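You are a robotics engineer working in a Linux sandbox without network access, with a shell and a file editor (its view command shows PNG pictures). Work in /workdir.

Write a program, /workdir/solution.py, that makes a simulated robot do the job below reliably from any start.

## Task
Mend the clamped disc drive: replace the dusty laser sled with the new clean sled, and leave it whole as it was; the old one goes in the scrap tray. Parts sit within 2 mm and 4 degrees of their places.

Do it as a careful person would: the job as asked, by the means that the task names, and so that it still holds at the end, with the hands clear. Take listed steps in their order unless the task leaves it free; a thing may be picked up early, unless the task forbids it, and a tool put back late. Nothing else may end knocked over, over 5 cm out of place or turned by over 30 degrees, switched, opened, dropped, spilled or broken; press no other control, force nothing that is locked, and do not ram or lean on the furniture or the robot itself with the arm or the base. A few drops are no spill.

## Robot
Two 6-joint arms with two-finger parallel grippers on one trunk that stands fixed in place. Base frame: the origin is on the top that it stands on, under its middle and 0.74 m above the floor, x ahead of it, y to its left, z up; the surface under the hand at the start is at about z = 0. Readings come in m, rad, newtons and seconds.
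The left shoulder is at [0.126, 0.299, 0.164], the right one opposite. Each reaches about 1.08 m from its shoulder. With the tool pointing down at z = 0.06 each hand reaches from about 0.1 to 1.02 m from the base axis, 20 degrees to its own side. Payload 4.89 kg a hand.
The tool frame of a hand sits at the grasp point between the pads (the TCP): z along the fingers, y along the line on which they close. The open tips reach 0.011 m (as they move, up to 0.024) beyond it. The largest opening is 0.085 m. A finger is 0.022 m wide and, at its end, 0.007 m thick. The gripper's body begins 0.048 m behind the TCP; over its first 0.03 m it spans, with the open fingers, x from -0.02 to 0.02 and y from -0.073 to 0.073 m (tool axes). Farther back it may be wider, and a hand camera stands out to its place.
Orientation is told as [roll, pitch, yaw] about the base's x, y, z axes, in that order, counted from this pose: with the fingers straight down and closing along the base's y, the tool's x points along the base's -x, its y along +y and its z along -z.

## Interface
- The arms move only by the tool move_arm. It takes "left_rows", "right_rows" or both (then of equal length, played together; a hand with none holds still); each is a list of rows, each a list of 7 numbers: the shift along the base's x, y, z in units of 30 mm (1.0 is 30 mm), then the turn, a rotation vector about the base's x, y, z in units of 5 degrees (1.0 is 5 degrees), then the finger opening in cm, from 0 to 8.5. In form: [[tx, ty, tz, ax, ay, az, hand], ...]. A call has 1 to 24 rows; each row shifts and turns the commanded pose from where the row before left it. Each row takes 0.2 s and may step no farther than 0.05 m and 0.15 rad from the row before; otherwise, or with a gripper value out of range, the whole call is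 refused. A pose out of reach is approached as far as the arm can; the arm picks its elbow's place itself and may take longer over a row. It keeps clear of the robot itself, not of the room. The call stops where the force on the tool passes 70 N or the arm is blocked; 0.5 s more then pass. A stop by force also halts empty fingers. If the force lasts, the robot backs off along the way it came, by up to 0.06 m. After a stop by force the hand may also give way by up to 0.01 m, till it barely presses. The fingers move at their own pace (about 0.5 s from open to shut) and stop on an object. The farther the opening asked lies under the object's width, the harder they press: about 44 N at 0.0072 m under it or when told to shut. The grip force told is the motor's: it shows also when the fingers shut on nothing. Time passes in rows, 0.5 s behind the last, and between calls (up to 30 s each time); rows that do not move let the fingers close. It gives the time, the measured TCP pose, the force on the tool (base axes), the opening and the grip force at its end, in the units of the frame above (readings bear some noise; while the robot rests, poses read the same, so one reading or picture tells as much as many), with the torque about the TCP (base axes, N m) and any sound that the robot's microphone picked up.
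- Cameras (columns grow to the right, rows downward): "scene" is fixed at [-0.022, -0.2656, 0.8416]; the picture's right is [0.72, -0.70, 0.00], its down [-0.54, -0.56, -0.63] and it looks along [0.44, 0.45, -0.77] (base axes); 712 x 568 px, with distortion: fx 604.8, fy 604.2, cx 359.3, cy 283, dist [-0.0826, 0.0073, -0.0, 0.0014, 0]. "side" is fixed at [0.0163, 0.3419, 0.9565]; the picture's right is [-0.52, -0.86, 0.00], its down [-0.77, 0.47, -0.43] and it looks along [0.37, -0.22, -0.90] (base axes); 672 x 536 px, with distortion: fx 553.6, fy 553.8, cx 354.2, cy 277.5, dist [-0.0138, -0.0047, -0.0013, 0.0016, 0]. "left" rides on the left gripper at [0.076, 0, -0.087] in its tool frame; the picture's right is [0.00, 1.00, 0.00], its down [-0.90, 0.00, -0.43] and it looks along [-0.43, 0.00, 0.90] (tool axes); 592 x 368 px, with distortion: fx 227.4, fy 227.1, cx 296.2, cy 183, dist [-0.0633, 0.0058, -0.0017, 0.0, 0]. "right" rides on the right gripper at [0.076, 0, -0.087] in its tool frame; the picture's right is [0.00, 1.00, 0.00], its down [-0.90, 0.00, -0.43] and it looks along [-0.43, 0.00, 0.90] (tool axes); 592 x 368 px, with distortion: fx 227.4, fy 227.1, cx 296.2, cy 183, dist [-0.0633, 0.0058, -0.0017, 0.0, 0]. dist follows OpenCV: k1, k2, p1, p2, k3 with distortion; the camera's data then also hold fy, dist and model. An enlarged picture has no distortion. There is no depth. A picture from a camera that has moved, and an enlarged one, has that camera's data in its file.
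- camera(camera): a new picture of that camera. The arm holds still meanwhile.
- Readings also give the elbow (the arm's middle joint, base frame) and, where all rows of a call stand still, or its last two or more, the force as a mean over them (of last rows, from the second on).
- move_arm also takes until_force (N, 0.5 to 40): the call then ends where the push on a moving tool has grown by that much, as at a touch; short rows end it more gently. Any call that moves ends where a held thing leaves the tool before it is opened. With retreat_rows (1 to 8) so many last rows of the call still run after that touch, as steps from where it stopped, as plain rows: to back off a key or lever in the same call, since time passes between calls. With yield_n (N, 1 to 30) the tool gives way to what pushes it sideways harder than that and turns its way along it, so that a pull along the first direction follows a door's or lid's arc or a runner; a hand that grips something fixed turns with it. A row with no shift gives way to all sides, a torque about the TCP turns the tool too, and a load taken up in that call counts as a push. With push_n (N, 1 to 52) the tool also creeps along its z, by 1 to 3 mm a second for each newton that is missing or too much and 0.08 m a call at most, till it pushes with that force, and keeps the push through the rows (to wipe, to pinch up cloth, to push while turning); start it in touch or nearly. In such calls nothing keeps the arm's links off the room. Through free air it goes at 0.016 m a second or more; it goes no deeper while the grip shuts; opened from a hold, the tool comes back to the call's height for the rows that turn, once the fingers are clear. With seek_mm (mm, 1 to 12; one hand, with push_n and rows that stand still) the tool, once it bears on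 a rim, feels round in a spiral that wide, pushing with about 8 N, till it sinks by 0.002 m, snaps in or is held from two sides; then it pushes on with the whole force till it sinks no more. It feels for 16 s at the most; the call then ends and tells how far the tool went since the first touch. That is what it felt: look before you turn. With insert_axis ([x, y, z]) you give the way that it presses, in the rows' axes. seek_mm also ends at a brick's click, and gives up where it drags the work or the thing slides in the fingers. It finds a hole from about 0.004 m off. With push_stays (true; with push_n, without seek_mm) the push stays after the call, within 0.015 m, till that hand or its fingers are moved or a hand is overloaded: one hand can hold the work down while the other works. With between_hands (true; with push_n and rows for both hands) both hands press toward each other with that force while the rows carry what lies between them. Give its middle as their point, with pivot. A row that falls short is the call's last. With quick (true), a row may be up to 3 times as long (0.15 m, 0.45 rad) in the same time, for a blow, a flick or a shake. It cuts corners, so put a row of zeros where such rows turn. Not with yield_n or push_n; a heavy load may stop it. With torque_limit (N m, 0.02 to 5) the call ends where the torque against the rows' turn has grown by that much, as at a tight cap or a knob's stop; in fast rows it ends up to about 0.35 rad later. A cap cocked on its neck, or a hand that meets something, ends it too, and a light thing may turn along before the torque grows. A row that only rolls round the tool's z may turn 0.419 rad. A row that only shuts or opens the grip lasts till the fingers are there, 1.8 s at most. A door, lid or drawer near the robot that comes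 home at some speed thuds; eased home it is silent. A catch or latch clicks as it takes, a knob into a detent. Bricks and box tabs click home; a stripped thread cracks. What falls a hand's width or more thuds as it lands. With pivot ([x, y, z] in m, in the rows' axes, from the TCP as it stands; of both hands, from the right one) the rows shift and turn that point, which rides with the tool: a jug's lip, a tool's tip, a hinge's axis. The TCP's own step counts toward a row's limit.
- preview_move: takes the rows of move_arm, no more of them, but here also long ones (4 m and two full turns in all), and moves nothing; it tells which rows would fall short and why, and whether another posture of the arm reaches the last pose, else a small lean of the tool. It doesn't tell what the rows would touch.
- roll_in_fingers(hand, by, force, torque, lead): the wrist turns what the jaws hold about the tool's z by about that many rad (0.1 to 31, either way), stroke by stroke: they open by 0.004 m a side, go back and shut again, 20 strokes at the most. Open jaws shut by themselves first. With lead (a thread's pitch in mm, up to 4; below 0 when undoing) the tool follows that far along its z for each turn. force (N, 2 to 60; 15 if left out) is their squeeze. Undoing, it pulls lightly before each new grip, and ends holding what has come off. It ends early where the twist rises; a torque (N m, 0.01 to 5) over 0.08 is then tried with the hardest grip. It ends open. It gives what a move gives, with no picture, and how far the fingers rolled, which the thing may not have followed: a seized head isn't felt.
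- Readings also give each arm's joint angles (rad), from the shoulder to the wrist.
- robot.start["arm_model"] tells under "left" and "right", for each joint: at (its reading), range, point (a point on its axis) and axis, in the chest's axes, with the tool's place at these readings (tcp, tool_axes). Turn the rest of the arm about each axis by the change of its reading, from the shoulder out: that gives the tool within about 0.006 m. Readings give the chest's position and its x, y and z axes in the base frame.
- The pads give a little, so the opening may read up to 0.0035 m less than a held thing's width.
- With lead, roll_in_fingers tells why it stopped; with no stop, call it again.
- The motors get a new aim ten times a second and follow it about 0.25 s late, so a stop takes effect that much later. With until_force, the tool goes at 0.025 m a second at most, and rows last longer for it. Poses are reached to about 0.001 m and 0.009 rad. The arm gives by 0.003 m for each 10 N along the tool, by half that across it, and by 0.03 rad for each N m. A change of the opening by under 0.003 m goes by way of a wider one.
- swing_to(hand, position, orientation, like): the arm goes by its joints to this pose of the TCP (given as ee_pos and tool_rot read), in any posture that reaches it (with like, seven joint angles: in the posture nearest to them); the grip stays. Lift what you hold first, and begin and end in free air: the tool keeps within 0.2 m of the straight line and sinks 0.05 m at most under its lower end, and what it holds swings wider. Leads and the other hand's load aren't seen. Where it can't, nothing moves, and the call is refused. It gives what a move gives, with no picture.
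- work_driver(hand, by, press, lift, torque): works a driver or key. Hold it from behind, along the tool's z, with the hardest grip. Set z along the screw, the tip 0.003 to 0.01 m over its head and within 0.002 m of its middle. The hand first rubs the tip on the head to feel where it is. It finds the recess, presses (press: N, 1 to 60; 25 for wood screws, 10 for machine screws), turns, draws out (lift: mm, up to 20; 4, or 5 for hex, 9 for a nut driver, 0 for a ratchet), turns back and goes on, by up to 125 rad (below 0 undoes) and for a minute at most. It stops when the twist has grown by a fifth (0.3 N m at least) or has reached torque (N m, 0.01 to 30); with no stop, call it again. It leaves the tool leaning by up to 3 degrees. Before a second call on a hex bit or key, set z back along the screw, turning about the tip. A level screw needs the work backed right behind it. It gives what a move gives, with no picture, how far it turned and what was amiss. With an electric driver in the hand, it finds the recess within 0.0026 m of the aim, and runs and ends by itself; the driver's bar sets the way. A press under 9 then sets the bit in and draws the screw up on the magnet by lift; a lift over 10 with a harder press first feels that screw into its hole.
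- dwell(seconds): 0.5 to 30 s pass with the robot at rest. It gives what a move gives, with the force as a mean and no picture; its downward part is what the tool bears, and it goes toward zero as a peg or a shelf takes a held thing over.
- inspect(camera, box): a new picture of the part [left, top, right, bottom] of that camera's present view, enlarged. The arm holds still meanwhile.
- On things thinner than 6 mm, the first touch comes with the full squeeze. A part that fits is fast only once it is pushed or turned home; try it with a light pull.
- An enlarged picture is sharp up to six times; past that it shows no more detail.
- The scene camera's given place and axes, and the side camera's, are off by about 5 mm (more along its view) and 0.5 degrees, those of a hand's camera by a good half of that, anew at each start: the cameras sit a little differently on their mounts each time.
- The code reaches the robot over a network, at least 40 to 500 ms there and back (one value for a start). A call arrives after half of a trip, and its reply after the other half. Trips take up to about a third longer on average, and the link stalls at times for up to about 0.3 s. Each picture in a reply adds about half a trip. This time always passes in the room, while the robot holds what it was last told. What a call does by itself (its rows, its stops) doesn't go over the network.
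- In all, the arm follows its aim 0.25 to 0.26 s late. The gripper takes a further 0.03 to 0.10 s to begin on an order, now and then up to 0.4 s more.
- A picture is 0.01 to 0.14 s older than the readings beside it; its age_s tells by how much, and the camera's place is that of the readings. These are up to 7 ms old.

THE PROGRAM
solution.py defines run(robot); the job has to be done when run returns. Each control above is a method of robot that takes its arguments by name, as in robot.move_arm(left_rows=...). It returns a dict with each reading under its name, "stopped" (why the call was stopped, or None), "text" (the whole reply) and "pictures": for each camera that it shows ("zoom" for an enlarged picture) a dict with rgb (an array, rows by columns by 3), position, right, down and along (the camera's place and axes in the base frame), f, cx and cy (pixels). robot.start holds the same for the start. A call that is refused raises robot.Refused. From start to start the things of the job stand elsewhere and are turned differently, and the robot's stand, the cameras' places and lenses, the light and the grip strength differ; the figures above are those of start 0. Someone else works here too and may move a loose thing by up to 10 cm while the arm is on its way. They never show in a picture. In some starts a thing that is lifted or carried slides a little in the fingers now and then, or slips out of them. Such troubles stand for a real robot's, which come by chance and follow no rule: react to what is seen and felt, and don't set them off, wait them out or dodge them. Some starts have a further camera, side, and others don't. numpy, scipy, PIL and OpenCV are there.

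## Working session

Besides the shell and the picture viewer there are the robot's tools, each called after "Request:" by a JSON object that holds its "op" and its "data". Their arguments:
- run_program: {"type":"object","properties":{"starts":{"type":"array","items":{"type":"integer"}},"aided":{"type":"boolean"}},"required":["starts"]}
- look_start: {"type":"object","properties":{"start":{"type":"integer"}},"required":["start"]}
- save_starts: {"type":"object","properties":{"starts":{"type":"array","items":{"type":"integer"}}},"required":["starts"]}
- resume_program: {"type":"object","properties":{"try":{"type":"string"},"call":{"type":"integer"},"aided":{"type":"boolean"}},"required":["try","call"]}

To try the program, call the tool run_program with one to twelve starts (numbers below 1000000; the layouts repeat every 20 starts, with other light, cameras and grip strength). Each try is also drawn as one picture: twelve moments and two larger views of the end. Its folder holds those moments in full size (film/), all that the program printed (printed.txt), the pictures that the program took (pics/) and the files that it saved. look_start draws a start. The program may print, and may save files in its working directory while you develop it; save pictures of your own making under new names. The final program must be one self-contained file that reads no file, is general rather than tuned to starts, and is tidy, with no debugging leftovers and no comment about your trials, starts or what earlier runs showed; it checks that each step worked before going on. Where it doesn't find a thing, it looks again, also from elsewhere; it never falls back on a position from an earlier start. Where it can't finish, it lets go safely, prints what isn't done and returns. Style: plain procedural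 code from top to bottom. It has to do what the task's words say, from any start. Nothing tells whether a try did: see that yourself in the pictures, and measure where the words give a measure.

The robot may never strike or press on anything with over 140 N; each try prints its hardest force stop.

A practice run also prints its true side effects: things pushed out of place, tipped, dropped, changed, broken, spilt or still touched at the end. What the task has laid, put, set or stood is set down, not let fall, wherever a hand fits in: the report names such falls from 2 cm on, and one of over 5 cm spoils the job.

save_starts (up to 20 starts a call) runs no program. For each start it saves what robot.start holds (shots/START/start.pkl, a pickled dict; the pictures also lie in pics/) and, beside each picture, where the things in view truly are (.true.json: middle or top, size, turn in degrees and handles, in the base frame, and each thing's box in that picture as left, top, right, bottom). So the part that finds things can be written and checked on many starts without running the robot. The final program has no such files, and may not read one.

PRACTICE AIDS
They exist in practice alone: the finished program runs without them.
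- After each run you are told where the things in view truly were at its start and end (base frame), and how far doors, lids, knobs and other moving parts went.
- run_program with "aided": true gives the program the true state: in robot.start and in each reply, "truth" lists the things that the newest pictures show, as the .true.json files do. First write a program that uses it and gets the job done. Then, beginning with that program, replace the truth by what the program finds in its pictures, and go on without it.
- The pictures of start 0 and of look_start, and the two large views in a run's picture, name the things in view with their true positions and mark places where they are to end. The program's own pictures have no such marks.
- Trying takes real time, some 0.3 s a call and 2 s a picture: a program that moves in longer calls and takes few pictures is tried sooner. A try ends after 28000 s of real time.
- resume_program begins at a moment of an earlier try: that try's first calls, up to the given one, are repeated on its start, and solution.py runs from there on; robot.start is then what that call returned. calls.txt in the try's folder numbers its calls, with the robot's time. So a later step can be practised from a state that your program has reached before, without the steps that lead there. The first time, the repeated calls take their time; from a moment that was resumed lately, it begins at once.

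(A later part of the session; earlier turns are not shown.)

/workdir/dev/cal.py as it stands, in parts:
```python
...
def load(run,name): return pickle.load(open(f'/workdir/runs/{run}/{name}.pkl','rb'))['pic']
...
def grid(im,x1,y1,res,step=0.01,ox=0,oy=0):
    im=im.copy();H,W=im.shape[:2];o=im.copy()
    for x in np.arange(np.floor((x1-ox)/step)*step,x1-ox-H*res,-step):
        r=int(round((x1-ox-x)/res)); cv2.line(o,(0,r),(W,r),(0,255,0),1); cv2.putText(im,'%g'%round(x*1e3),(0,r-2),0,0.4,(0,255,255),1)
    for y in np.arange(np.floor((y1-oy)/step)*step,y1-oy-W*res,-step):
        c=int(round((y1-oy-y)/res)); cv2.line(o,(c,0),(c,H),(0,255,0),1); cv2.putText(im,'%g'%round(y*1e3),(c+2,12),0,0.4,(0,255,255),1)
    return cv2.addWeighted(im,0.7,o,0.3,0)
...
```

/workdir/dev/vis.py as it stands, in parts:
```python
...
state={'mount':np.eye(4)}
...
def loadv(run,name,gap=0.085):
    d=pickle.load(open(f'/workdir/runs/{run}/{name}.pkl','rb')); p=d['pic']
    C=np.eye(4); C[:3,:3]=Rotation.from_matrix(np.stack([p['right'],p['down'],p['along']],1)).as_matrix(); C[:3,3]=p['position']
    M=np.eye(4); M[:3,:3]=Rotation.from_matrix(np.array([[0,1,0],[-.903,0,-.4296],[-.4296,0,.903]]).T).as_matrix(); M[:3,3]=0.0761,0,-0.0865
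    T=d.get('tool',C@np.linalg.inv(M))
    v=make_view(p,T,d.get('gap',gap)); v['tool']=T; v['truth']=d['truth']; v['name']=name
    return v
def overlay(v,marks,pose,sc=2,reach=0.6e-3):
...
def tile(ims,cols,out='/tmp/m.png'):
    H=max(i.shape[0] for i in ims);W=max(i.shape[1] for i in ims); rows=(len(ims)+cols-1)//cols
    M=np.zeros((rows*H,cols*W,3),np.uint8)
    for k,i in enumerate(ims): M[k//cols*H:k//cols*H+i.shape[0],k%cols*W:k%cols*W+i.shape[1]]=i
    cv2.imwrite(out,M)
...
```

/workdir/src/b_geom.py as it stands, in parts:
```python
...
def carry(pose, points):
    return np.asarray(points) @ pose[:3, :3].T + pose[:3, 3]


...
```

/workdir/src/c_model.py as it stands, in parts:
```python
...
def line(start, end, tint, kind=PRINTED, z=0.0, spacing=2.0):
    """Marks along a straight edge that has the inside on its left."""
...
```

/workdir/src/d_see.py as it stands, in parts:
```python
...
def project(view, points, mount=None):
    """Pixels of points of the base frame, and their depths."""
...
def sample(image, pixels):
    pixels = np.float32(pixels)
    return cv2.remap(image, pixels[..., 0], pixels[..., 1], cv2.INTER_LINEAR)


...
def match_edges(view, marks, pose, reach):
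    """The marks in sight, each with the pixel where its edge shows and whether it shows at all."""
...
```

```bash
cd /workdir && for f in dev/lib.py dev/vis.py dev/t1.py dev/t2.py dev/pp.sh dev/mont.py dev/cal.py; do echo "=== $f"; cat $f; done
```

```text
=== dev/lib.py
import numpy as np, cv2, pickle
from scipy.spatial.transform import Rotation as Rot
R0 = np.diag([-1.0, 1.0, -1.0])
S = {}
def ori(roll=0, pitch=0, yaw=0):
    return Rot.from_euler('xyz', [roll, pitch, yaw], degrees=True).as_matrix() @ R0
def init(robot):
    S['robot'] = robot; S['last'] = robot.start
    for h in ('left', 'right'):
        S[h] = dict(p=np.array(robot.start[h+'_ee_pos']), R=Rot.from_euler('xyz', robot.start[h+'_tool_rot']).as_matrix() @ R0, g=min(8.5, robot.start[h+'_finger_gap']*100))
def pose(h):
    r = S['last']
    return np.array(r[h+'_ee_pos']), Rot.from_euler('xyz', r[h+'_tool_rot']).as_matrix() @ R0
def show(h, tag=''):
    r = S['last']
    print(tag, h, 't', r['time_s'], 'p', r[h+'_ee_pos'], 'rot', np.round(np.degrees(r[h+'_tool_rot']), 1), 'F', r[h+'_ft_force'], 'M', r[h+'_moment'], 'gap', r[h+'_finger_gap'], 'gf', r[h+'_gripper_force'], 'stop', r['stopped'], [l for l in r['text'].split('\n') if 'sound' in l.lower() or 'heard' in l.lower()])
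def go(h, p=None, R=None, g=None, step=0.04, rstep=0.13, still=0, **kw):
    c = S[h]
    p0, Rc = pose(h) if kw.pop('meas', True) else (c['p'], c['R'])
    p = p0 if p is None else np.array(p, float)
    R = Rc if R is None else R
    if g is not None: c['g'] = g
    d = p - p0; rv = Rot.from_matrix(R @ Rc.T).as_rotvec()
    n = max(1, int(np.ceil(max(np.linalg.norm(d)/step, np.linalg.norm(rv)/rstep))))
    rows = [list(d/n/0.03) + list(np.degrees(rv)/n/5) + [c['g']]]*n + [[0]*6+[c['g']]]*still
    while rows:
        r = S['robot'].move_arm(**{h+'_rows': [[float(x) for x in q] for q in rows[:24]]}, **kw); rows = rows[24:]
        S['last'] = r
        if r['stopped']: break
    c['p'], c['R'] = p, R
    show(h)
    return r
def snap(h, name, box=None):
    r = S['robot'].camera(camera=h) if box is None else S['robot'].inspect(camera=h, box=[int(b) for b in box])
    pic = r['pictures'][h if box is None else 'zoom']
    cv2.imwrite(name+'.png', pic['rgb'][:, :, ::-1])
    pickle.dump(dict(pic=pic, truth=r.get('truth'), read={k: v for k, v in r.items() if k != 'pictures'}), open(name+'.pkl', 'wb'))
    return pic
def proj(pic, P):
    q = np.atleast_2d(P) - pic['position']
    z = q @ pic['along']; x = q @ pic['right']/z; y = q @ pic['down']/z
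    if 'dist' in pic:
        k1, k2, p1, p2, k3 = pic['dist']; r2 = x*x+y*y; s = 1+k1*r2+k2*r2*r2+k3*r2**3
        x, y = x*s+2*p1*x*y+p2*(r2+2*x*x), y*s+p1*(r2+2*y*y)+2*p2*x*y
    return np.stack([pic['f']*x+pic['cx'], pic.get('fy', pic['f'])*y+pic['cy']], -1)
def G(p=None, R=None, h='left', tol=None, **k):
    r = go(h, p, R, meas=False, **k)
    if r['stopped']:
        S[h]['p'], S[h]['R'] = pose(h)
    return r
def fine(p, R=None, h='left', tol=0.0003, n=4):
    p = np.array(p, float)
    G(p, R, h)
    for i in range(n):
        e = p - pose(h)[0]
        if np.abs(e).max() < tol: break
        G(S[h]['p']+e, None, h)
def down(z, f=3, h='left', step=0.0015):
    p = S[h]['p'].copy(); p0 = p.copy(); p[2] = z
    r = go(h, p, None, meas=False, step=step, until_force=f)
    if r['stopped']: S[h]['p'][2] = pose(h)[0][2]
    return r
def rel(d, h='left', **k):
    return G(S[h]['p']+np.array(d), None, h, **k)
def truth(name=None):
    for t in S['last'].get('truth', []):
        if name is None or name in t['name']: print('  TRUE', t)
=== dev/vis.py
import pickle,sys,glob
for f in ('a_head','b_geom','c_model','d_see'): exec(open(f'/workdir/src/{f}.py').read())
state={'mount':np.eye(4)}
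DOWN=np.diag([-1.,1,-1,1])
def loadv(run,name,gap=0.085):
    d=pickle.load(open(f'/workdir/runs/{run}/{name}.pkl','rb')); p=d['pic']
    C=np.eye(4); C[:3,:3]=Rotation.from_matrix(np.stack([p['right'],p['down'],p['along']],1)).as_matrix(); C[:3,3]=p['position']
    M=np.eye(4); M[:3,:3]=Rotation.from_matrix(np.array([[0,1,0],[-.903,0,-.4296],[-.4296,0,.903]]).T).as_matrix(); M[:3,3]=0.0761,0,-0.0865
    T=d.get('tool',C@np.linalg.inv(M))
    v=make_view(p,T,d.get('gap',gap)); v['tool']=T; v['truth']=d['truth']; v['name']=name
    return v
def overlay(v,marks,pose,sc=2,reach=0.6e-3):
    im=np.uint8(v['rgb'][:,:,::-1]).copy()
    c,_=cv2.findContours(v['free'],cv2.RETR_LIST,cv2.CHAIN_APPROX_NONE); cv2.drawContours(im,c,-1,(255,0,255),1)
    im=cv2.resize(im,None,fx=sc,fy=sc,interpolation=cv2.INTER_CUBIC)
    s=match_edges(v,marks,pose,reach) if marks is not None else None
    if s:
        ok=s['found']&(np.abs(s['offset'])<0.4+0.15e-3*s['scale'])
        for p,o in zip(s['pixels'],ok): cv2.circle(im,tuple(np.int32(np.round((p+.5)*sc-.5))),1,(0,255,0) if o else (0,0,255),-1)
    return im
def tile(ims,cols,out='/tmp/m.png'):
    H=max(i.shape[0] for i in ims);W=max(i.shape[1] for i in ims); rows=(len(ims)+cols-1)//cols
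    M=np.zeros((rows*H,cols*W,3),np.uint8)
    for k,i in enumerate(ims): M[k//cols*H:k//cols*H+i.shape[0],k%cols*W:k%cols*W+i.shape[1]]=i
    cv2.imwrite(out,M)
def ps(p): 
    e=Rotation.from_matrix(p[:3,:3]).as_euler('xyz',degrees=True)
    return '%.2f %.2f %.2f | %.2f %.2f %.2f'%(*(p[:3,3]*1e3),*e)
def report(views,groups,poses):
    # per edge: offset along normal and in z that fit best
    for name,m in groups.items():
        m=np.array(m)
        keys=[tuple(np.round(r[3:5],3)) + (round(float(r[:2]@r[3:5])*1e3,2),) for r in m]
        sets=[np.arange(len(m))] if len(set(keys))>14 else [np.array([i for i,k in enumerate(keys) if k==u]) for u in dict.fromkeys(keys)]
        for idx in sets:
            out=[]
            for v,pose in zip(views,poses):
                s=match_edges(v,m[np.resize(idx,max(60,len(idx)))],pose,0.9e-3)
                if s is None or s['found'].mean()<0.5: out.append('   .  '); continue
                out.append('%6.2f'%np.median((s['offset']/s['scale']*1e3)[s['found']]))
            print('%-8s'%name,'%-22s'%(str(tuple(float(x) for x in keys[idx[0]])) if len(sets)>1 else ''),''.join(out))
=== dev/t1.py
from vis import *
import time
g=dict(outline=polygon(box(-65.6,64.8,-65.9,65.9),ANY,RIM,spacing=4),label=polygon(box(-60.4,-1.85,-39.3,39.3),ANY,spacing=4),stripe=polygon(box(-45.05,-32.45,-36,36),YELLOW,spacing=2),
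 foot=line((25.1,-14),(25.1,14),AMBER)+line((25,14),(12,14),AMBER)+line((12,-14),(25,-14),AMBER))
marks=np.array(sum(g.values(),[]))
V=[loadv('004_start0','v%d'%k) for k in range(11)]
t=time.time()
pose,q=fit(V,marks,frame(0.356,0.172,0.0362),FLAT+np.array([0,0,0.01,0,0,0]),(3e-3,2e-3,1e-3,.6e-3,.6e-3),True)
print(ps(pose),q,ps(state['mount']),time.time()-t)
P=[]
for v in V:
    p,q=fit([v],marks,pose,FLAT); p6,q6=fit([v],marks,pose,FREE); P.append(p6)
    print(v['name'],ps(p),'%.2f'%q,'   ',ps(p6),'%.2f'%q6, '  tool',ps(v['tool']@DOWN))
report(V,g,P)
tile([overlay(V[k],marks,pose,1.5) for k in (1,3,9,10)],2)
np.save('m0.npy',state['mount'])
=== dev/t2.py
from vis import *
gl=dict(outline=polygon(box(-65.6,64.8,-65.9,65.9),ANY,RIM,spacing=4),label=polygon(box(-60.4,-1.85,-39.3,39.3),ANY,spacing=4),stripe=polygon(box(-45.05,-32.45,-36,36),YELLOW,spacing=2),
 foot=line((25.1,-14),(25.1,14),AMBER)+line((25,14),(12,14),AMBER)+line((12,-14),(25,-14),AMBER))
LID=np.array(sum(gl.values(),[]))
V=[loadv('004_start0','v%d'%k) for k in range(11)]
# pin the yaw gauge with the known zero yaw of this start
pose,q=fit(V,LID,frame(0.356,0.1725,0.036),FLAT*(1,1,1,1,1,0),(3e-3,2e-3,1e-3,.6e-3,.6e-3),True)
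print(ps(pose),q,ps(state['mount'])); np.save('m0.npy',state['mount'])
for n in ('zt',):
    v=loadv('004_start0',n); print(n,ps(fit([v],LID,pose,FLAT)[0]))
gp=dict(outline=line((-34,-26),(34,-26),COPPER,RIM)+line((38,-22),(38,22),COPPER,RIM)+line((34,26),(-34,26),COPPER,RIM)+line((-38,22),(-38,-22),COPPER,RIM),
  window=polygon(box(-30,2,-7,7)[::-1],ANY,RIM), ring=circle(20,0,12.3,GREY,40),
  vents=sum([polygon(box(-26,-12,y-.7,y+.7),DARK) for y in (-13,-16,-19)],[]))
M=np.array(sum(gp.values(),[]))
V=[loadv('006_start0',n) for n in ('v0','v1','v2','v3','v4','z0','z1','z2','z3','z4')]+[loadv('007_start0','b0',0.064)]
P=[]
for v in V:
    p,q=fit([v],M,frame(0.335,0.1725,0.033),FLAT); p6,q6=fit([v],M,p,FREE); P.append(p6)
    print(v['name'],ps(p),'%.2f'%q,'   ',ps(p6),'%.2f'%q6)
report(V,{k:v for k,v in gp.items() if k!='vents'},P)
for y in (-13,-16,-19): report(V,{'vent':polygon(box(-26,-12,y-.7,y+.7),DARK)},P)
ims=[overlay(V[k],M,P[k],1) for k in (5,7,10)]
out=[(12,-14),(12,14),(9,14),(9,21),(-9,21),(-9,14),(-12,14),(-12,-14),(-9,-14),(-9,-21),(9,-21),(9,-14)]
gs=dict(outline=polygon(out,ANY,RIM,spacing=1.2),strip=polygon(box(-12,-6,-12,12),AMBER,spacing=1.2),ring=circle(4,0,5.4,DARK,28),lens=circle(4,0,3,ANY,16))
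M=np.array(sum(gs.values(),[]))
V=[loadv('007_start0',n) for n in ('v0','v1','v2','v3','v4','z0','z1','z2','z3','z4')]
P=[]
for v in V:
    p,q=fit([v],M,frame(0.319,0.1725,0.031),FLAT); p6,q6=fit([v],M,p,FREE); P.append(p6)
    print(v['name'],ps(p),'%.2f'%q,'   ',ps(p6),'%.2f'%q6)
for n in ('c3z','c4z'):
    v=loadv('008_start0',n,0.0425); p=frame(*(v['tool'][:3,3]-(0,0,0.018))); p=slide_into_place(v,M,p,0.003,3); p6,q6=fit([v],M,p,FREE); V.append(v);P.append(p6)
    print(n,ps(np.linalg.inv(v['tool']@DOWN)@p6),q6)
report(V,gs,P)
ims+=[overlay(V[k],M,P[k],1) for k in (5,7,10)]
tile(ims,3)
=== dev/pp.sh
#!/bin/bash
d=${1:-$(ls -d /workdir/runs/* | tail -1)}; echo $d
sed -E 's/stopped in row.*as far along as the tool got/TOUCH/; s/ left t [0-9.]+//; s/.size.: \[[^]]*\], //' $d/printed.txt | cut -c1-200
=== dev/mont.py
import sys,cv2,numpy as np
# mont.py out cols scale files...
out,cols,sc=sys.argv[1],int(sys.argv[2]),float(sys.argv[3])
ims=[]
for f in sys.argv[4:]:
    im=cv2.imread(f)
    if im is None: print('missing',f); continue
    im=cv2.resize(im,None,fx=sc,fy=sc,interpolation=cv2.INTER_CUBIC if sc>1 else cv2.INTER_AREA)
    cv2.putText(im,'/'.join(f.split('/')[-2:])[:-4],(4,14),0,0.45,(0,255,255),1); ims.append(im)
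H=max(i.shape[0] for i in ims);W=max(i.shape[1] for i in ims)
rows=(len(ims)+cols-1)//cols
M=np.zeros((rows*H,cols*W,3),np.uint8)
for k,i in enumerate(ims): M[k//cols*H:k//cols*H+i.shape[0],k%cols*W:k%cols*W+i.shape[1]]=i
cv2.imwrite(out,M)
=== dev/cal.py
import sys,pickle,numpy as np,cv2,itertools
sys.path.insert(0,'/workdir/dev'); from lib import *
from scipy.optimize import least_squares
def load(run,name): return pickle.load(open(f'/workdir/runs/{run}/{name}.pkl','rb'))['pic']
def corr(pic,m):
    B=np.stack([pic['right'],pic['down'],pic['along']],1)
    u,s,vt=np.linalg.svd(B);B=u@vt
    B2=B@Rot.from_rotvec(m[3:6]).as_matrix()
    q=dict(pic); q['position']=pic['position']+B@m[:3]; q['right'],q['down'],q['along']=B2.T
    return q
def top(pic,x0,x1,y0,y1,res,z,interp=cv2.INTER_CUBIC):
    xs=np.arange(x1,x0,-res); ys=np.arange(y1,y0,-res)
    X,Y=np.meshgrid(xs,ys,indexing='ij')
    P=np.stack([X,Y,X*0+z],-1).reshape(-1,3)
    uv=proj(pic,P).reshape(X.shape+(2,)).astype(np.float32)
    return cv2.remap(pic['rgb'][:,:,::-1],uv[...,0],uv[...,1],interp)
def grid(im,x1,y1,res,step=0.01,ox=0,oy=0):
    im=im.copy();H,W=im.shape[:2];o=im.copy()
    for x in np.arange(np.floor((x1-ox)/step)*step,x1-ox-H*res,-step):
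        r=int(round((x1-ox-x)/res)); cv2.line(o,(0,r),(W,r),(0,255,0),1); cv2.putText(im,'%g'%round(x*1e3),(0,r-2),0,0.4,(0,255,255),1)
    for y in np.arange(np.floor((y1-oy)/step)*step,y1-oy-W*res,-step):
        c=int(round((y1-oy-y)/res)); cv2.line(o,(c,0),(c,H),(0,255,0),1); cv2.putText(im,'%g'%round(y*1e3),(c+2,12),0,0.4,(0,255,255),1)
    return cv2.addWeighted(im,0.7,o,0.3,0)
if __name__=='__main__':
    pics=[load('004_start0','v%d'%k) for k in range(11)]
    m=np.zeros(6); z=0.0364; res=0.0004
    x0,x1,y0,y1=0.285,0.36,0.12,0.225
    for it in range(4):
        ims=[cv2.cvtColor(top(corr(p,m),x0-.01,x1+.01,y0-.01,y1+.01,res,z),cv2.COLOR_BGR2GRAY).astype(np.float32) for p in pics]
        ims=[cv2.GaussianBlur(i,(0,0),1.5) for i in ims]
        ref=ims[1]; obs=[]
        pts=[(x,y) for x in (0.305,0.32,0.338) for y in (0.143,0.172,0.2)]
        for j,(x,y) in enumerate(pts):
            r=int(round((x1+.01-x)/res));c=int(round((y1+.01-y)/res)); h=30; s=25 if it==0 else 6
            x,y=x1+.01-r*res,y1+.01-c*res
            T=ref[r-h:r+h+1,c-h:c+h+1]
            for k,im in enumerate(ims):
                W=im[r-h-s:r+h+s+1,c-h-s:c+h+s+1]
                N=cv2.matchTemplate(W,T,cv2.TM_CCOEFF_NORMED); a,b=np.unravel_index(N.argmax(),N.shape)
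                if N.max()<0.8 or min(a,b)==0 or max(a,b)==2*s: continue
                da=.5*(N[a-1,b]-N[a+1,b])/(N[a-1,b]-2*N[a,b]+N[a+1,b]);db=.5*(N[a,b-1]-N[a,b+1])/(N[a,b-1]-2*N[a,b]+N[a,b+1])
                P=np.array([x-(a+da-s)*res,y-(b+db-s)*res,z])
                obs.append((j,k,proj(corr(pics[k],m),P)[0]))
        def f(v):
            cs=[corr(p,v[:6]) for p in pics]
            return np.concatenate([proj(cs[k],[v[7+2*j],v[8+2*j],v[6]])[0]-uv for j,k,uv in obs])
        r=least_squares(f,np.r_[m,z,np.ravel(pts)],loss='soft_l1',f_scale=0.2,x_scale=1e-3)
        m=r.x[:6];z=r.x[6];e=f(r.x)
        sd=np.sqrt(np.diag(np.linalg.inv(r.jac.T@r.jac)))*0.15
        print(len(obs),np.round(m[:3]*1e3,2),np.round(np.degrees(m[3:]),3),z,'rms',e.std(),'sd',np.round(sd[:7]*1e3,2))
    np.save('/workdir/dev/m0_left.npy',m)
    e=e.reshape(-1,2)
    for k in range(11): 
        q=[e[i] for i,o in enumerate(obs) if o[1]==k]
        if q: print(k,len(q),np.round(np.mean(q,0),2),np.round(np.std(q,0),2))
```

View /workdir/start0/pics/000_side.png

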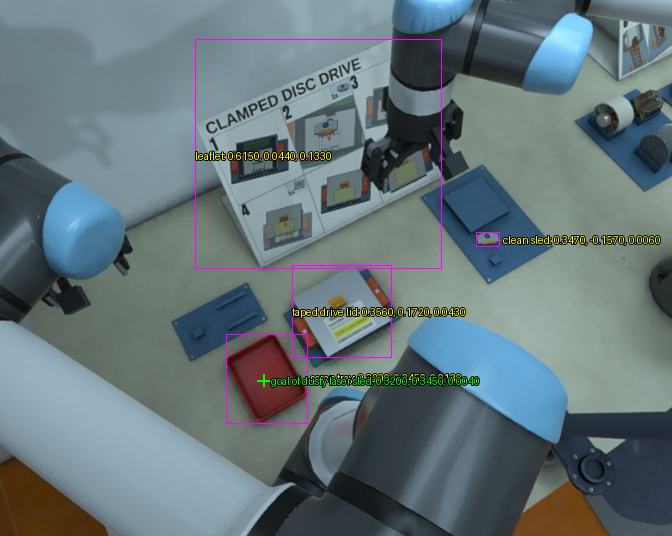

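```bash
cd /workdir && ls runs/004_start0 runs/005_start0 runs/006_start0 runs/007_start0 runs/008_start0 runs/009_start0 | grep -v pkl | tr '\n' ' '; echo; cat dev/e2.py dev/e3.py; python3 -c "
import json
for t in json.load(open('shots/1/pics/'+sorted(__import__('os').listdir('shots/1/pics'))[-1])): print(t)
" ; ls shots/1/pics
```

```text
runs/004_start0: calls.txt film film.png pics printed.txt solution.py v0.png v1.png v10.png v11.png v12.png v13.png v14.png v15.png v16.png v2.png v3.png v4.png v5.png v6.png v7.png v8.png v9.png z10.png zt.png  runs/005_start0: calls.txt film film.png pics printed.txt solution.py  runs/006_start0: a0.png a1.png a2.png a3.png a4.png a5.png a6.png calls.txt film film.png pics printed.txt solution.py v0.png v1.png v2.png v3.png v4.png z0.png z1.png z2.png z3.png z4.png  runs/007_start0: b0.png b1.png b2.png b3.png b4.png b5.png b6.png calls.txt film film.png pics printed.txt solution.py v0.png v1.png v2.png v3.png v4.png z0.png z1.png z2.png z3.png z4.png  runs/008_start0: c0.png c1.png c3.png c3z.png c4.png c4z.png c5.png c5z.png c6.png c7.png calls.txt d0.png d1.png d2.png e0.png e1.png e2.png film film.png pics printed.txt solution.py  runs/009_start0: calls.txt e1.png e2.png e3.png e4.png e5.png film film.png pics printed.txt solution.py 
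def run(robot):
    init(robot)
    go('right', [0.42, 0.044, 0.25], ori(0, -25, 0))
    go('right', [0.50, 0.044, 0.26], ori(0, -45, 0))
    snap('right', 'leaf')
    for i,y in enumerate([0.17,0.044,-0.085]):
        go('right', [0.54, y, 0.27], ori(0, -45, 0))
        snap('right', 'leafA%d'%i)
        snap('right', 'leafzA%d'%i, [200, 90, 392, 270])
        snap('right', 'leafzB%d'%i, [220, 0, 372, 110])
def run(robot):
    init(robot)
    go('right', [0.30, -0.38, 0.32])
    go('left', [0.356, 0.172, 0.22])
    k=0
    for yaw in (0, 90, 45, -45, -90):
        for z in (0.14, 0.08):
            go('left', [0.356, 0.172, z], ori(0,0,yaw), still=1)
            snap('left', 'v%d'%k); k+=1
    # low side views
    go('left', [0.356, 0.172, 0.12], ori(0,0,-90))
    go('left', [0.356, 0.24, 0.10], ori(0,-35,-90), still=1)
    snap('left', 'v%d'%k); snap('left', 'z%d'%k, [200,0,400,125]); k+=1
    go('left', [0.356, 0.172, 0.14], ori(0,0,-90))
    go('left', [0.356, 0.172, 0.08], ori(0,0,-90),still=1)
    snap('left', 'zt', [230,130,362,230])
    go('left', [0.356, 0.172, 0.14], ori(0,0,0))
    for y in (-0.14, 0.40):
      for yaw in (0, -60, 60):
        go('left', [0.40 if y<0 else 0.44, y, 0.12], ori(0,0,yaw), still=1)
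        snap('left', 'v%d'%k); k+=1
time_s
things
000_left.json
000_left.png
000_left.true.json
000_right.json
000_right.png
000_right.true.json
000_scene.json
000_scene.png
000_scene.true.json
000_side.json
000_side.png
000_side.true.json
```

```bash
cd /workdir && python3 dev/mont.py /tmp/m.png 3 1 runs/004_start0/v1{1,2,3,4,5,6}.png runs/004_start0/v0.png runs/004_start0/v3.png runs/004_start0/v10.png; python3 -c "
import json
for t in json.load(open('shots/1/pics/000_side.true.json'))['things']: print(t)
"
```

```text
{'name': 'clean sled', 'centre': [0.301, -0.122, 0.006], 'size': [0.042, 0.024, 0.006], 'yaw': -91.0, 'tilt': 0, 'foot_top_z': [0.003, 0.009], 'box': [411, 174, 438, 201]}
{'name': 'taped drive lid', 'centre': [0.356, 0.222, 0.043], 'size': [0.132, 0.13, 0.023], 'yaw': -90.0, 'tilt': 0, 'foot_top_z': [0.031, 0.054], 'box': [167, 262, 301, 393]}
{'name': 'drv scrap', 'top': [0.32, 0.395, 0.004], 'size': [0.094, 0.124], 'yaw': -90.0}
{'name': 'leaflet', 'centre': [0.616, 0.116, 0.133], 'size': [0.42, 0.193, 0.265], 'yaw': -87.0, 'tilt': 0, 'foot_top_z': [0.0, 0.265], 'box': [-1, -8, 303, 309]}
{'name': 'scrap tray', 'centre': [0.32, 0.395, 0.013], 'size': [0.1, 0.13, 0.025], 'yaw': -90.0, 'tilt': 0, 'foot_top_z': [0.0, 0.025], 'box': [108, 381, 223, 496]}
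```

View /tmp/m.png

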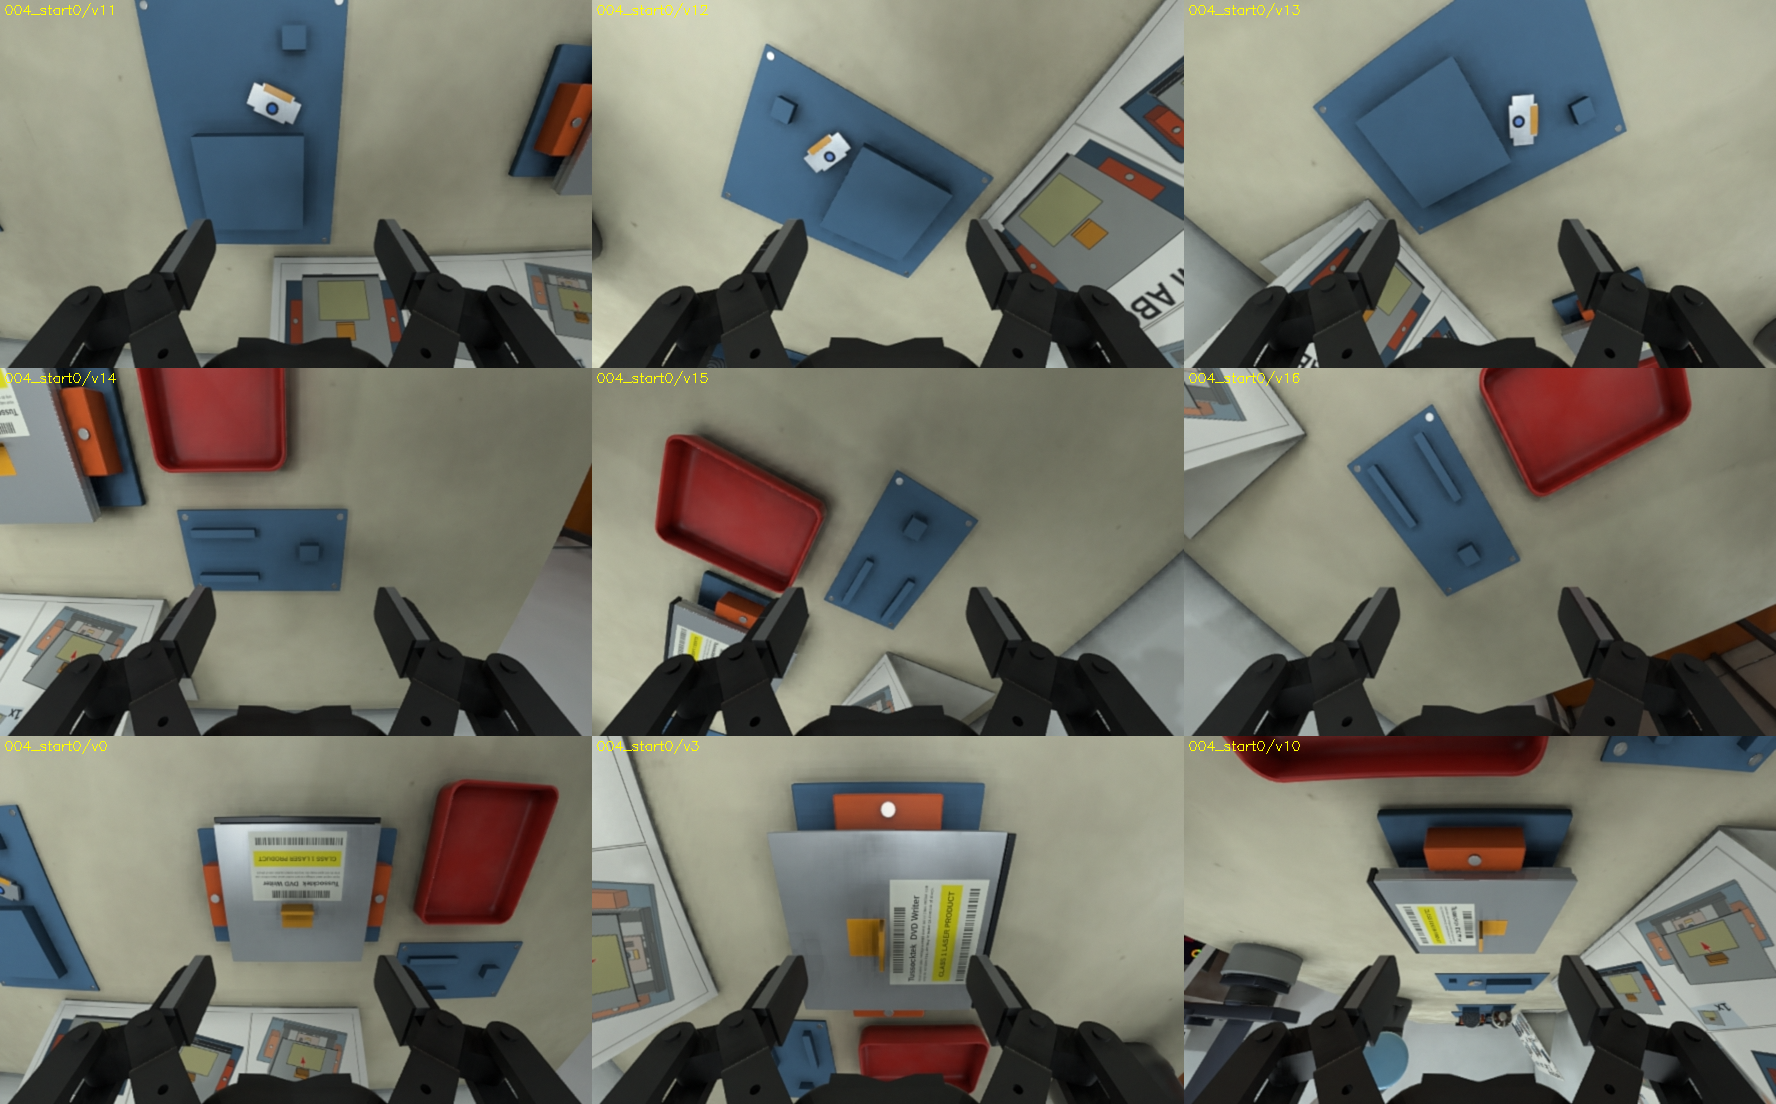

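```bash
cd /workdir/dev && cat > t3.py <<'EOF'
from vis import *
state['mount']=np.load('m0.npy')
def top(v,x0,x1,y0,y1,res,z):
    X,Y=np.meshgrid(np.arange(x1,x0,-res),np.arange(y1,y0,-res),indexing='ij')
    uv=project(v,np.stack([X,Y,X*0+z],-1))[0]
    return np.uint8(sample(v['rgb'],uv)[:,:,::-1]).copy()
from cal import grid
V={k:loadv('004_start0','v%d'%k) for k in range(11,17)}
ims=[]
for k,z in ((11,0.0235),(12,0.0235),(13,0.0235)):
    ims.append(grid(top(V[k],0.26,0.51,-0.27,-0.09,0.0004,z),0.51,-0.09,0.0004))
for k,z in ((11,0.003),(12,0.003),(13,0.003)):
    ims.append(grid(top(V[k],0.26,0.51,-0.27,-0.09,0.0004,z),0.51,-0.09,0.0004))
tile(ims,3)
EOF
python3 t3.py
```

```text
(no output)
```

View /tmp/m.png

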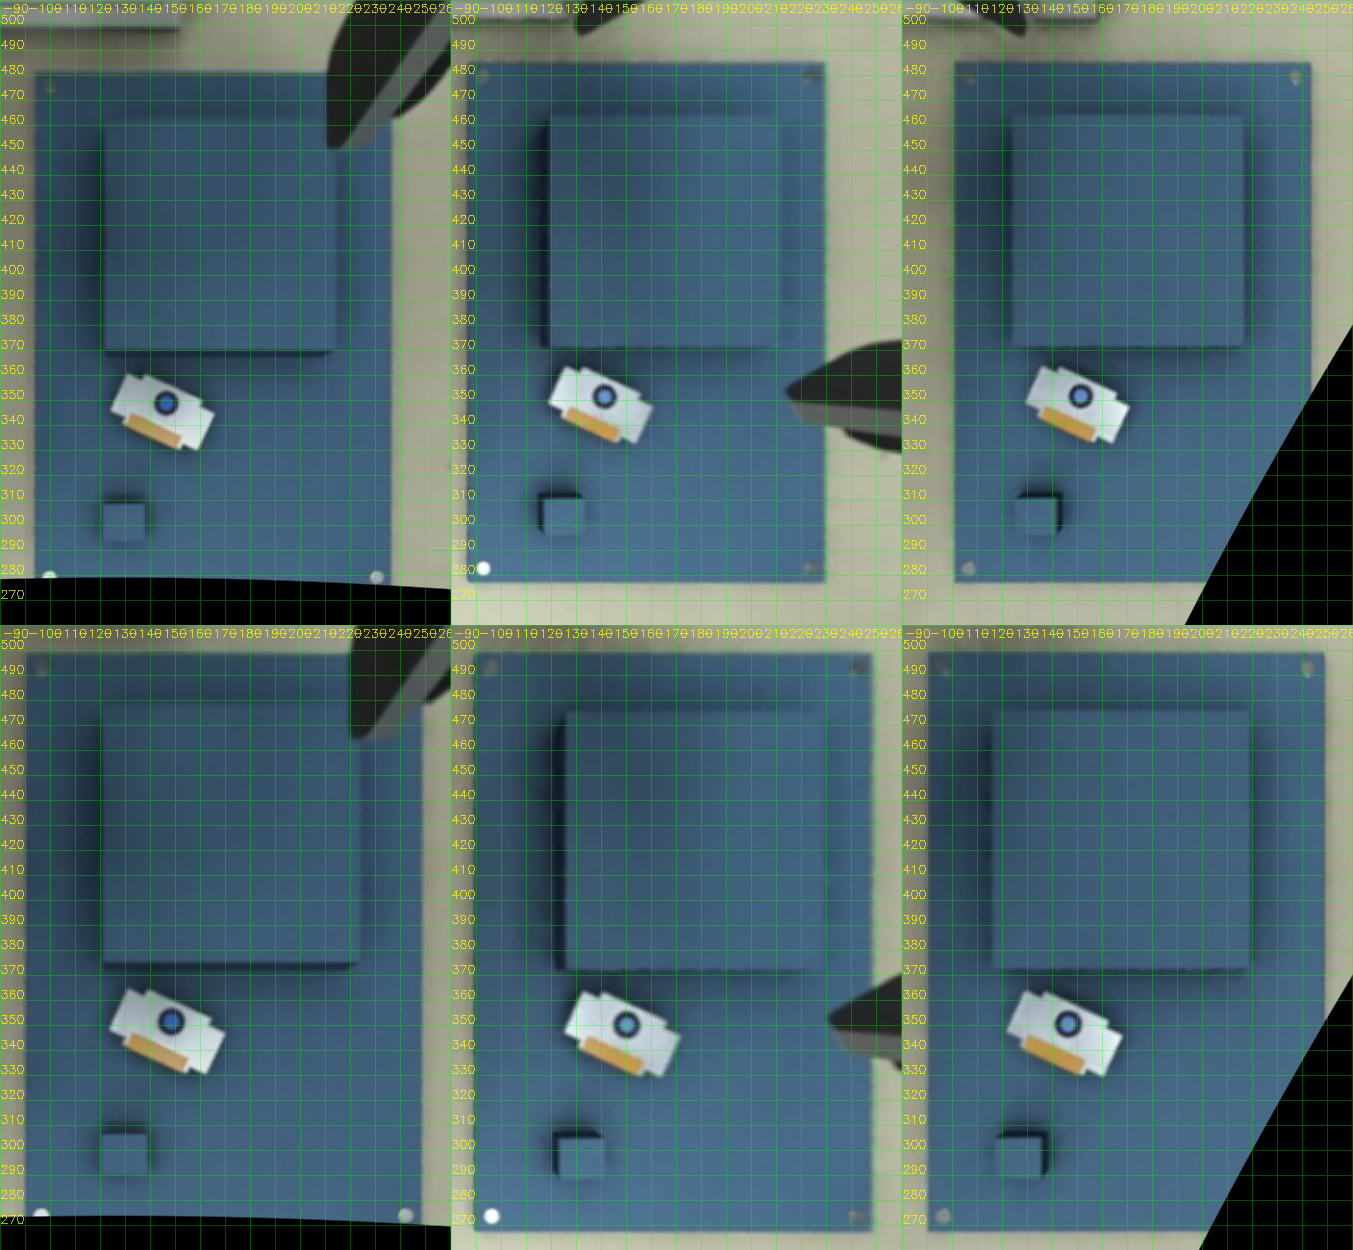

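```bash
cd /workdir/dev && cat > t4.py <<'EOF'
from vis import *
state['mount']=np.load('m0.npy')
def fitp(V,build,p0,poses=None,names=None,reaches=(3e-3,1.5e-3,1e-3,1e-3),prior=3.0):
    p=np.array(p0,float); poses=poses or [np.eye(4)]*len(V)
    for reach in reaches:
        M=np.array(build(p)); idx=np.arange(len(M)); M2=np.c_[M,idx]
        ms=[(v,T,match_edges(v,M2,T,reach)) for v,T in zip(V,poses)]; ms=[m for m in ms if m[2]]
        def f(q):
            Mq=np.array(build(q)); out=[(q-p0)/prior]
            for v,T,s in ms:
                px=project(v,carry(T,Mq[s['marks'][:,10].astype(int),:3]))[0]
                out.append((np.sum((px-s['edges'])*s['across'],1)/s['noise'])[s['found']])
            return np.concatenate(out)
        r=least_squares(f,p,loss='cauchy'); p=r.x
    sd=np.sqrt(np.diag(np.linalg.inv(r.jac.T@r.jac)))
    print(' '.join('%s=%.2f(%.2f)'%(n,a,b) for n,a,b in zip(names or ['']*len(p),p,sd)))
    return p
def rect(x0,x1,y0,y1,z,tint,kind,n=12):
    c=box(x0,x1,y0,y1); out=[]
    for a,b in zip(c,c[1:]+c[:1]):
        out+=line(a,b,tint,kind,z=z,spacing=np.hypot(a[0]-b[0],a[1]-b[1])/n)
    return out
if __name__=='__main__':
    N='x0 x1 y0 y1 z'.split()
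    V=[loadv('004_start0','v%d'%k) for k in (11,12,13)]
    a=fitp(V,lambda p:rect(*p,BLUE,RIM),[268,499,-259,-100,3],names=N)
    b=fitp(V,lambda p:rect(*p,ANY,PRINTED),[371,464,-225,-131,21],names=N)
    c=fitp(V,lambda p:rect(*p,ANY,PRINTED,6),[291,309,-149,-131,13],names=N)
    M=np.array(rect(*a,BLUE,RIM)+rect(*b,ANY,0)+rect(*c,ANY,0,6))
    ims=[overlay(v,M,np.eye(4),1) for v in V]
    V=[loadv('004_start0','v%d'%k) for k in (14,15,16)]
    a=fitp(V,lambda p:rect(*p,BLUE,RIM),[419,508,294,450,3],names=N)
    b=fitp(V,lambda p:rect(*p,ANY,PRINTED,6),[449,467,411,429,13],names=N)
    c=fitp(V,lambda p:rect(*p,ANY,PRINTED,6),[435,443,309,365,11],names=N)
    d=fitp(V,lambda p:rect(*p,ANY,PRINTED,6),[483,491,309,365,11],names=N)
    M=np.array(rect(*a,BLUE,RIM)+rect(*b,ANY,0,6)+rect(*c,ANY,0,6)+rect(*d,ANY,0,6))
    ims+=[overlay(v,M,np.eye(4),1) for v in V]
    tile(ims,3)
EOF
python3 t4.py; cat ov2.py
```

```text
x0=267.11(0.09) x1=499.57(0.13) y0=-259.02(0.09) y1=-99.73(0.07) z=2.22(0.15)
x0=371.98(0.05) x1=467.91(0.10) y0=-227.35(0.06) y1=-131.41(0.05) z=16.66(0.12)
x0=291.71(0.08) x1=307.35(0.06) y0=-148.05(0.05) y1=-130.59(0.08) z=11.42(0.16)
x0=418.99(3.00) x1=509.55(0.13) y0=292.64(0.08) y1=450.45(0.10) z=1.83(0.19)
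x0=449.15(0.23) x1=468.04(0.30) y0=412.17(0.62) y1=430.11(0.16) z=10.07(0.56)
x0=437.06(0.08) x1=444.49(0.10) y0=305.50(0.09) y1=365.07(0.07) z=9.67(0.20)
x0=485.03(0.14) x1=492.56(0.17) y0=309.00(3.00) y1=365.02(0.08) z=9.82(0.27)
import json,pickle,numpy as np,cv2,glob,sys
sys.path.insert(0,'dev'); from lib import *
def top(pic,x0,x1,y0,y1,res,z):
    xs=np.arange(x1,x0,-res); ys=np.arange(y1,y0,-res)
    X,Y=np.meshgrid(xs,ys,indexing='ij')
    P=np.stack([X,Y,X*0+z],-1).reshape(-1,3)
    uv=proj(pic,P).reshape(X.shape+(2,)).astype(np.float32)
    q=P-pic['position']; bad=((q@pic['along'])/np.linalg.norm(q,axis=1)<0.5).reshape(X.shape); uv[bad]=-10
    return cv2.remap(pic['rgb'][:,:,::-1],uv[...,0],uv[...,1],cv2.INTER_LINEAR)
if __name__=='__main__':
  for k in range(2):
    rows=[]
    for s in range(k*10,k*10+10):
        d=pickle.load(open(f'shots/{s}/start.pkl','rb'))
        r=np.hstack([top(d['pictures'][c],0.15,0.6,-0.35,0.75,0.0025,0) for c in ('left','right','scene','side')])
        cv2.putText(r,str(s),(5,25),0,0.8,(0,0,255),2); rows.append(r)
    cv2.imwrite(f'/tmp/t{k}.png',np.vstack(rows))
```

View /tmp/m.png

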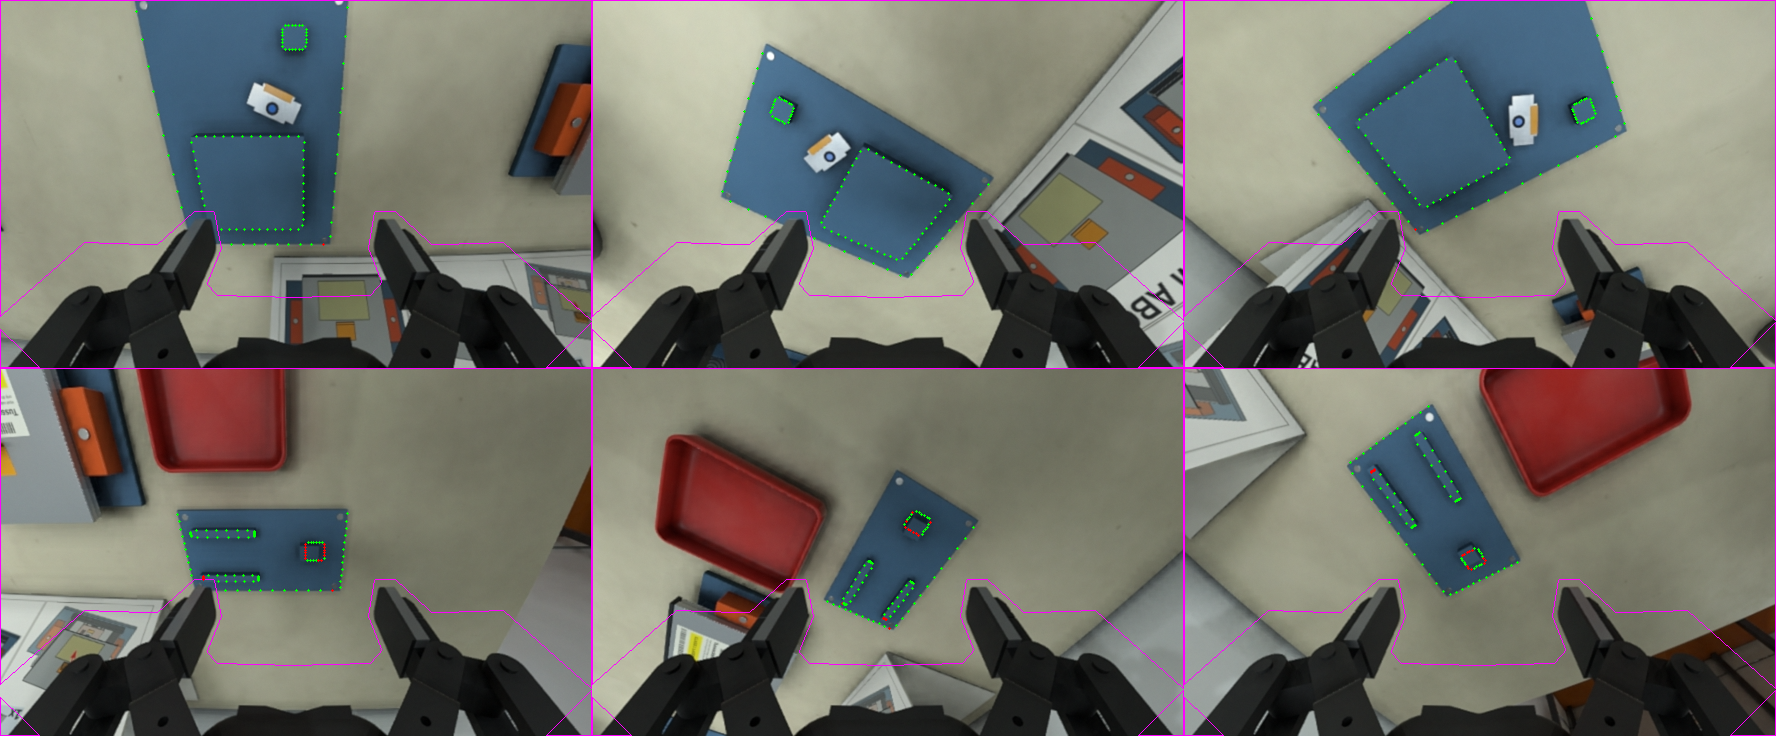

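```bash
cd /workdir && python3 dev/mont.py /tmp/m.png 3 1 runs/007_start0/{z0,z2,z4}.png runs/008_start0/{c3z,c4,c5z,c6,d1}.png runs/006_start0/a4.png; python3 -c "
import pickle,numpy as np
d=pickle.load(open('shots/1/start.pkl','rb'))
for j in d['arm_model']['left']['joints'] if isinstance(d['arm_model']['left'],dict) and 'joints' in d['arm_model']['left'] else [d['arm_model']['left']]: print(j)
for s in range(20):
    d=pickle.load(open(f'shots/{s}/start.pkl','rb')); print(s,d['left_ee_pos'],d['right_ee_pos'],d['left_tool_rot'],list(d['pictures']),round(d['pictures']['left']['f']),d['pictures']['left']['rgb'].shape,d['chest position'])
"; dev/pp.sh runs/006_start0 | grep -i "lid" | tail -3
```

```text
{'at': [-0.73321, -0.19478, 0.0, 1.95233, 1.75772, 1.57062, -0.73356], 'range': [[-2.96706, 2.96706], [-1.65806, 1.95477], [0.0, 0.0], [0.03491, 2.86234], [-1.15192, 4.76475], [-2.96706, 2.96706], [-3.05433, 3.05433]], 'point': [[0.06, 0.42, 0.0], [0.1524, 0.3175, 0.0], [0.1524, 0.3175, 0.0], [0.0035, 0.3597, 0.417], [0.2898, 0.6175, 0.3443], [0.3747, 0.5231, 0.3443], [0.4491, 0.5901, 0.2443]], 'axis': [[0.0, 0.0, -1.0], [-0.6692, 0.743, 0.0], [0.0, 0.0, 0.0], [-0.6692, 0.743, 0.0], [0.6692, -0.743, 0.0], [0.743, 0.6692, 0.0003], [-0.0003, -0.0001, 1.0]], 'slides': [False, False, False, False, False, False, False], 'tcp': [0.4491, 0.5901, 0.1023], 'tool_axes': [[-1.0, 0.0003, -0.0003], [0.0003, 1.0, 0.0001], [0.0003, 0.0001, -1.0]]}
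0 [0.4647, 0.4895, 0.3] [0.3872, 0.0324, 0.3158] [0.0, 0.0, 0.0] ['scene', 'right', 'left', 'side'] 227 (368, 592, 3) [0.0001, -0.0001, 0.1641]
1 [0.4493, 0.5899, 0.2661] [0.4717, 0.0512, 0.2834] [0.0, 0.0, 0.0] ['scene', 'right', 'left', 'side'] 227 (368, 592, 3) [0.0, -0.0, 0.1639]
2 [0.4437, 0.4994, 0.3437] [0.5613, 0.0031, 0.3066] [0.0, 0.0, 0.0] ['scene', 'right', 'left', 'side'] 227 (368, 592, 3) [-0.0001, -0.0001, 0.1642]
3 [0.4518, 0.6569, 0.3358] [0.3832, 0.0626, 0.3532] [0.0, 0.0, 0.0] ['scene', 'right', 'left', 'side'] 227 (368, 592, 3) [0.0, -0.0002, 0.164]
4 [0.5298, 0.5587, 0.2574] [0.5531, 0.0943, 0.2495] [0.0, 0.0, 0.0] ['scene', 'right', 'left', 'side'] 227 (368, 592, 3) [0.0, 0.0001, 0.1643]
5 [0.5281, 0.5956, 0.3261] [0.4694, 0.0697, 0.2732] [0.0, 0.0, 0.0] ['scene', 'right', 'left', 'side'] 227 (368, 592, 3) [0.0001, -0.0, 0.1642]
6 [0.4828, 0.5154, 0.3139] [0.4715, 0.0547, 0.2598] [0.0, 0.0, 0.0] ['scene', 'right', 'left', 'side'] 227 (368, 592, 3) [-0.0002, 0.0, 0.1639]
7 [0.422, 0.4466, 0.333] [0.4737, 0.0308, 0.3044] [0.0, 0.0, -0.002] ['scene', 'right', 'left', 'side'] 227 (368, 592, 3) [0.0001, -0.0001, 0.1638]
8 [0.1602, 0.8006, 0.2808] [0.3884, 0.0175, 0.3321] [0.0, 0.0, 0.0] ['scene', 'right', 'left', 'side'] 227 (368, 592, 3) [0.0, -0.0002, 0.164]
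9 [0.446, 0.4693, 0.2826] [0.4747, 0.0034, 0.2727] [0.0, 0.0, 0.0] ['scene', 'right', 'left', 'side'] 227 (368, 592, 3) [0.0, -0.0001, 0.1641]
10 [0.5768, 0.5257, 0.3467] [0.4726, 0.0423, 0.3067] [0.0, 0.0, 0.0] ['scene', 'right', 'left', 'side'] 227 (368, 592, 3) [0.0001, -0.0, 0.164]
11 [0.4995, 0.5846, 0.2939] [0.4743, 0.02, 0.3243] [0.0, 0.0, 0.0] ['scene', 'right', 'left', 'side'] 227 (368, 592, 3) [0.0001, 0.0001, 0.1641]
12 [0.4964, 0.5363, 0.3528] [0.4695, 0.0684, 0.2522] [0.0, 0.0, 0.0] ['scene', 'right', 'left', 'side'] 227 (368, 592, 3) [-0.0001, 0.0001, 0.1638]
13 [0.5168, 0.6087, 0.3346] [0.4671, 0.0843, 0.2913] [0.0, 0.0, 0.0] ['scene', 'right', 'left', 'side'] 227 (368, 592, 3) [-0.0001, 0.0, 0.1641]
14 [0.4464, 0.5721, 0.3097] [0.4728, 0.0413, 0.2847] [0.0, 0.0, 0.0] ['scene', 'right', 'left', 'side'] 227 (368, 592, 3) [-0.0001, -0.0, 0.164]
15 [0.4132, 0.5077, 0.3006] [0.3869, 0.0347, 0.3572] [0.0, 0.0, 0.0] ['scene', 'right', 'left', 'side'] 227 (368, 592, 3) [0.0001, -0.0002, 0.164]
16 [0.455, 0.6498, 0.3436] [0.4714, 0.0557, 0.2861] [0.0, 0.0, 0.0] ['scene', 'right', 'left', 'side'] 227 (368, 592, 3) [-0.0001, 0.0, 0.1641]
17 [0.4492, 0.6087, 0.2786] [0.4675, 0.0825, 0.3443] [0.0, 0.0, 0.0] ['scene', 'right', 'left', 'side'] 227 (368, 592, 3) [0.0, 0.0001, 0.164]
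18 [0.4779, 0.5434, 0.2888] [0.3866, 0.036, 0.3522] [0.0, 0.0, 0.0] ['scene', 'right', 'left', 'side'] 227 (368, 592, 3) [-0.0001, -0.0001, 0.164]
19 [0.4414, 0.602, 0.2566] [0.4675, 0.0797, 0.27] [0.0, 0.0, 0.0] ['scene', 'right', 'left', 'side'] 227 (368, 592, 3) [-0.0, -0.0001, 0.1641]
  TRUE {'name': 'taped drive lid', 'centre': [0.415, -0.15, 0.029], 'yaw': -90.0, 'tilt': 0, 'foot_top_z': [0.018, 0.041]}
  TRUE {'name': 'taped drive lid', 'centre': [0.415, -0.149, 0.026], 'yaw': -90.0, 'tilt': 3, 'foot_top_z': [0.01, 0.041]}
  TRUE {'name': 'taped drive lid', 'centre': [0.415, -0.149, 0.026], 'yaw': -90.0, 'tilt': 3, 'foot_top_z': [0.01, 0.041]}
```

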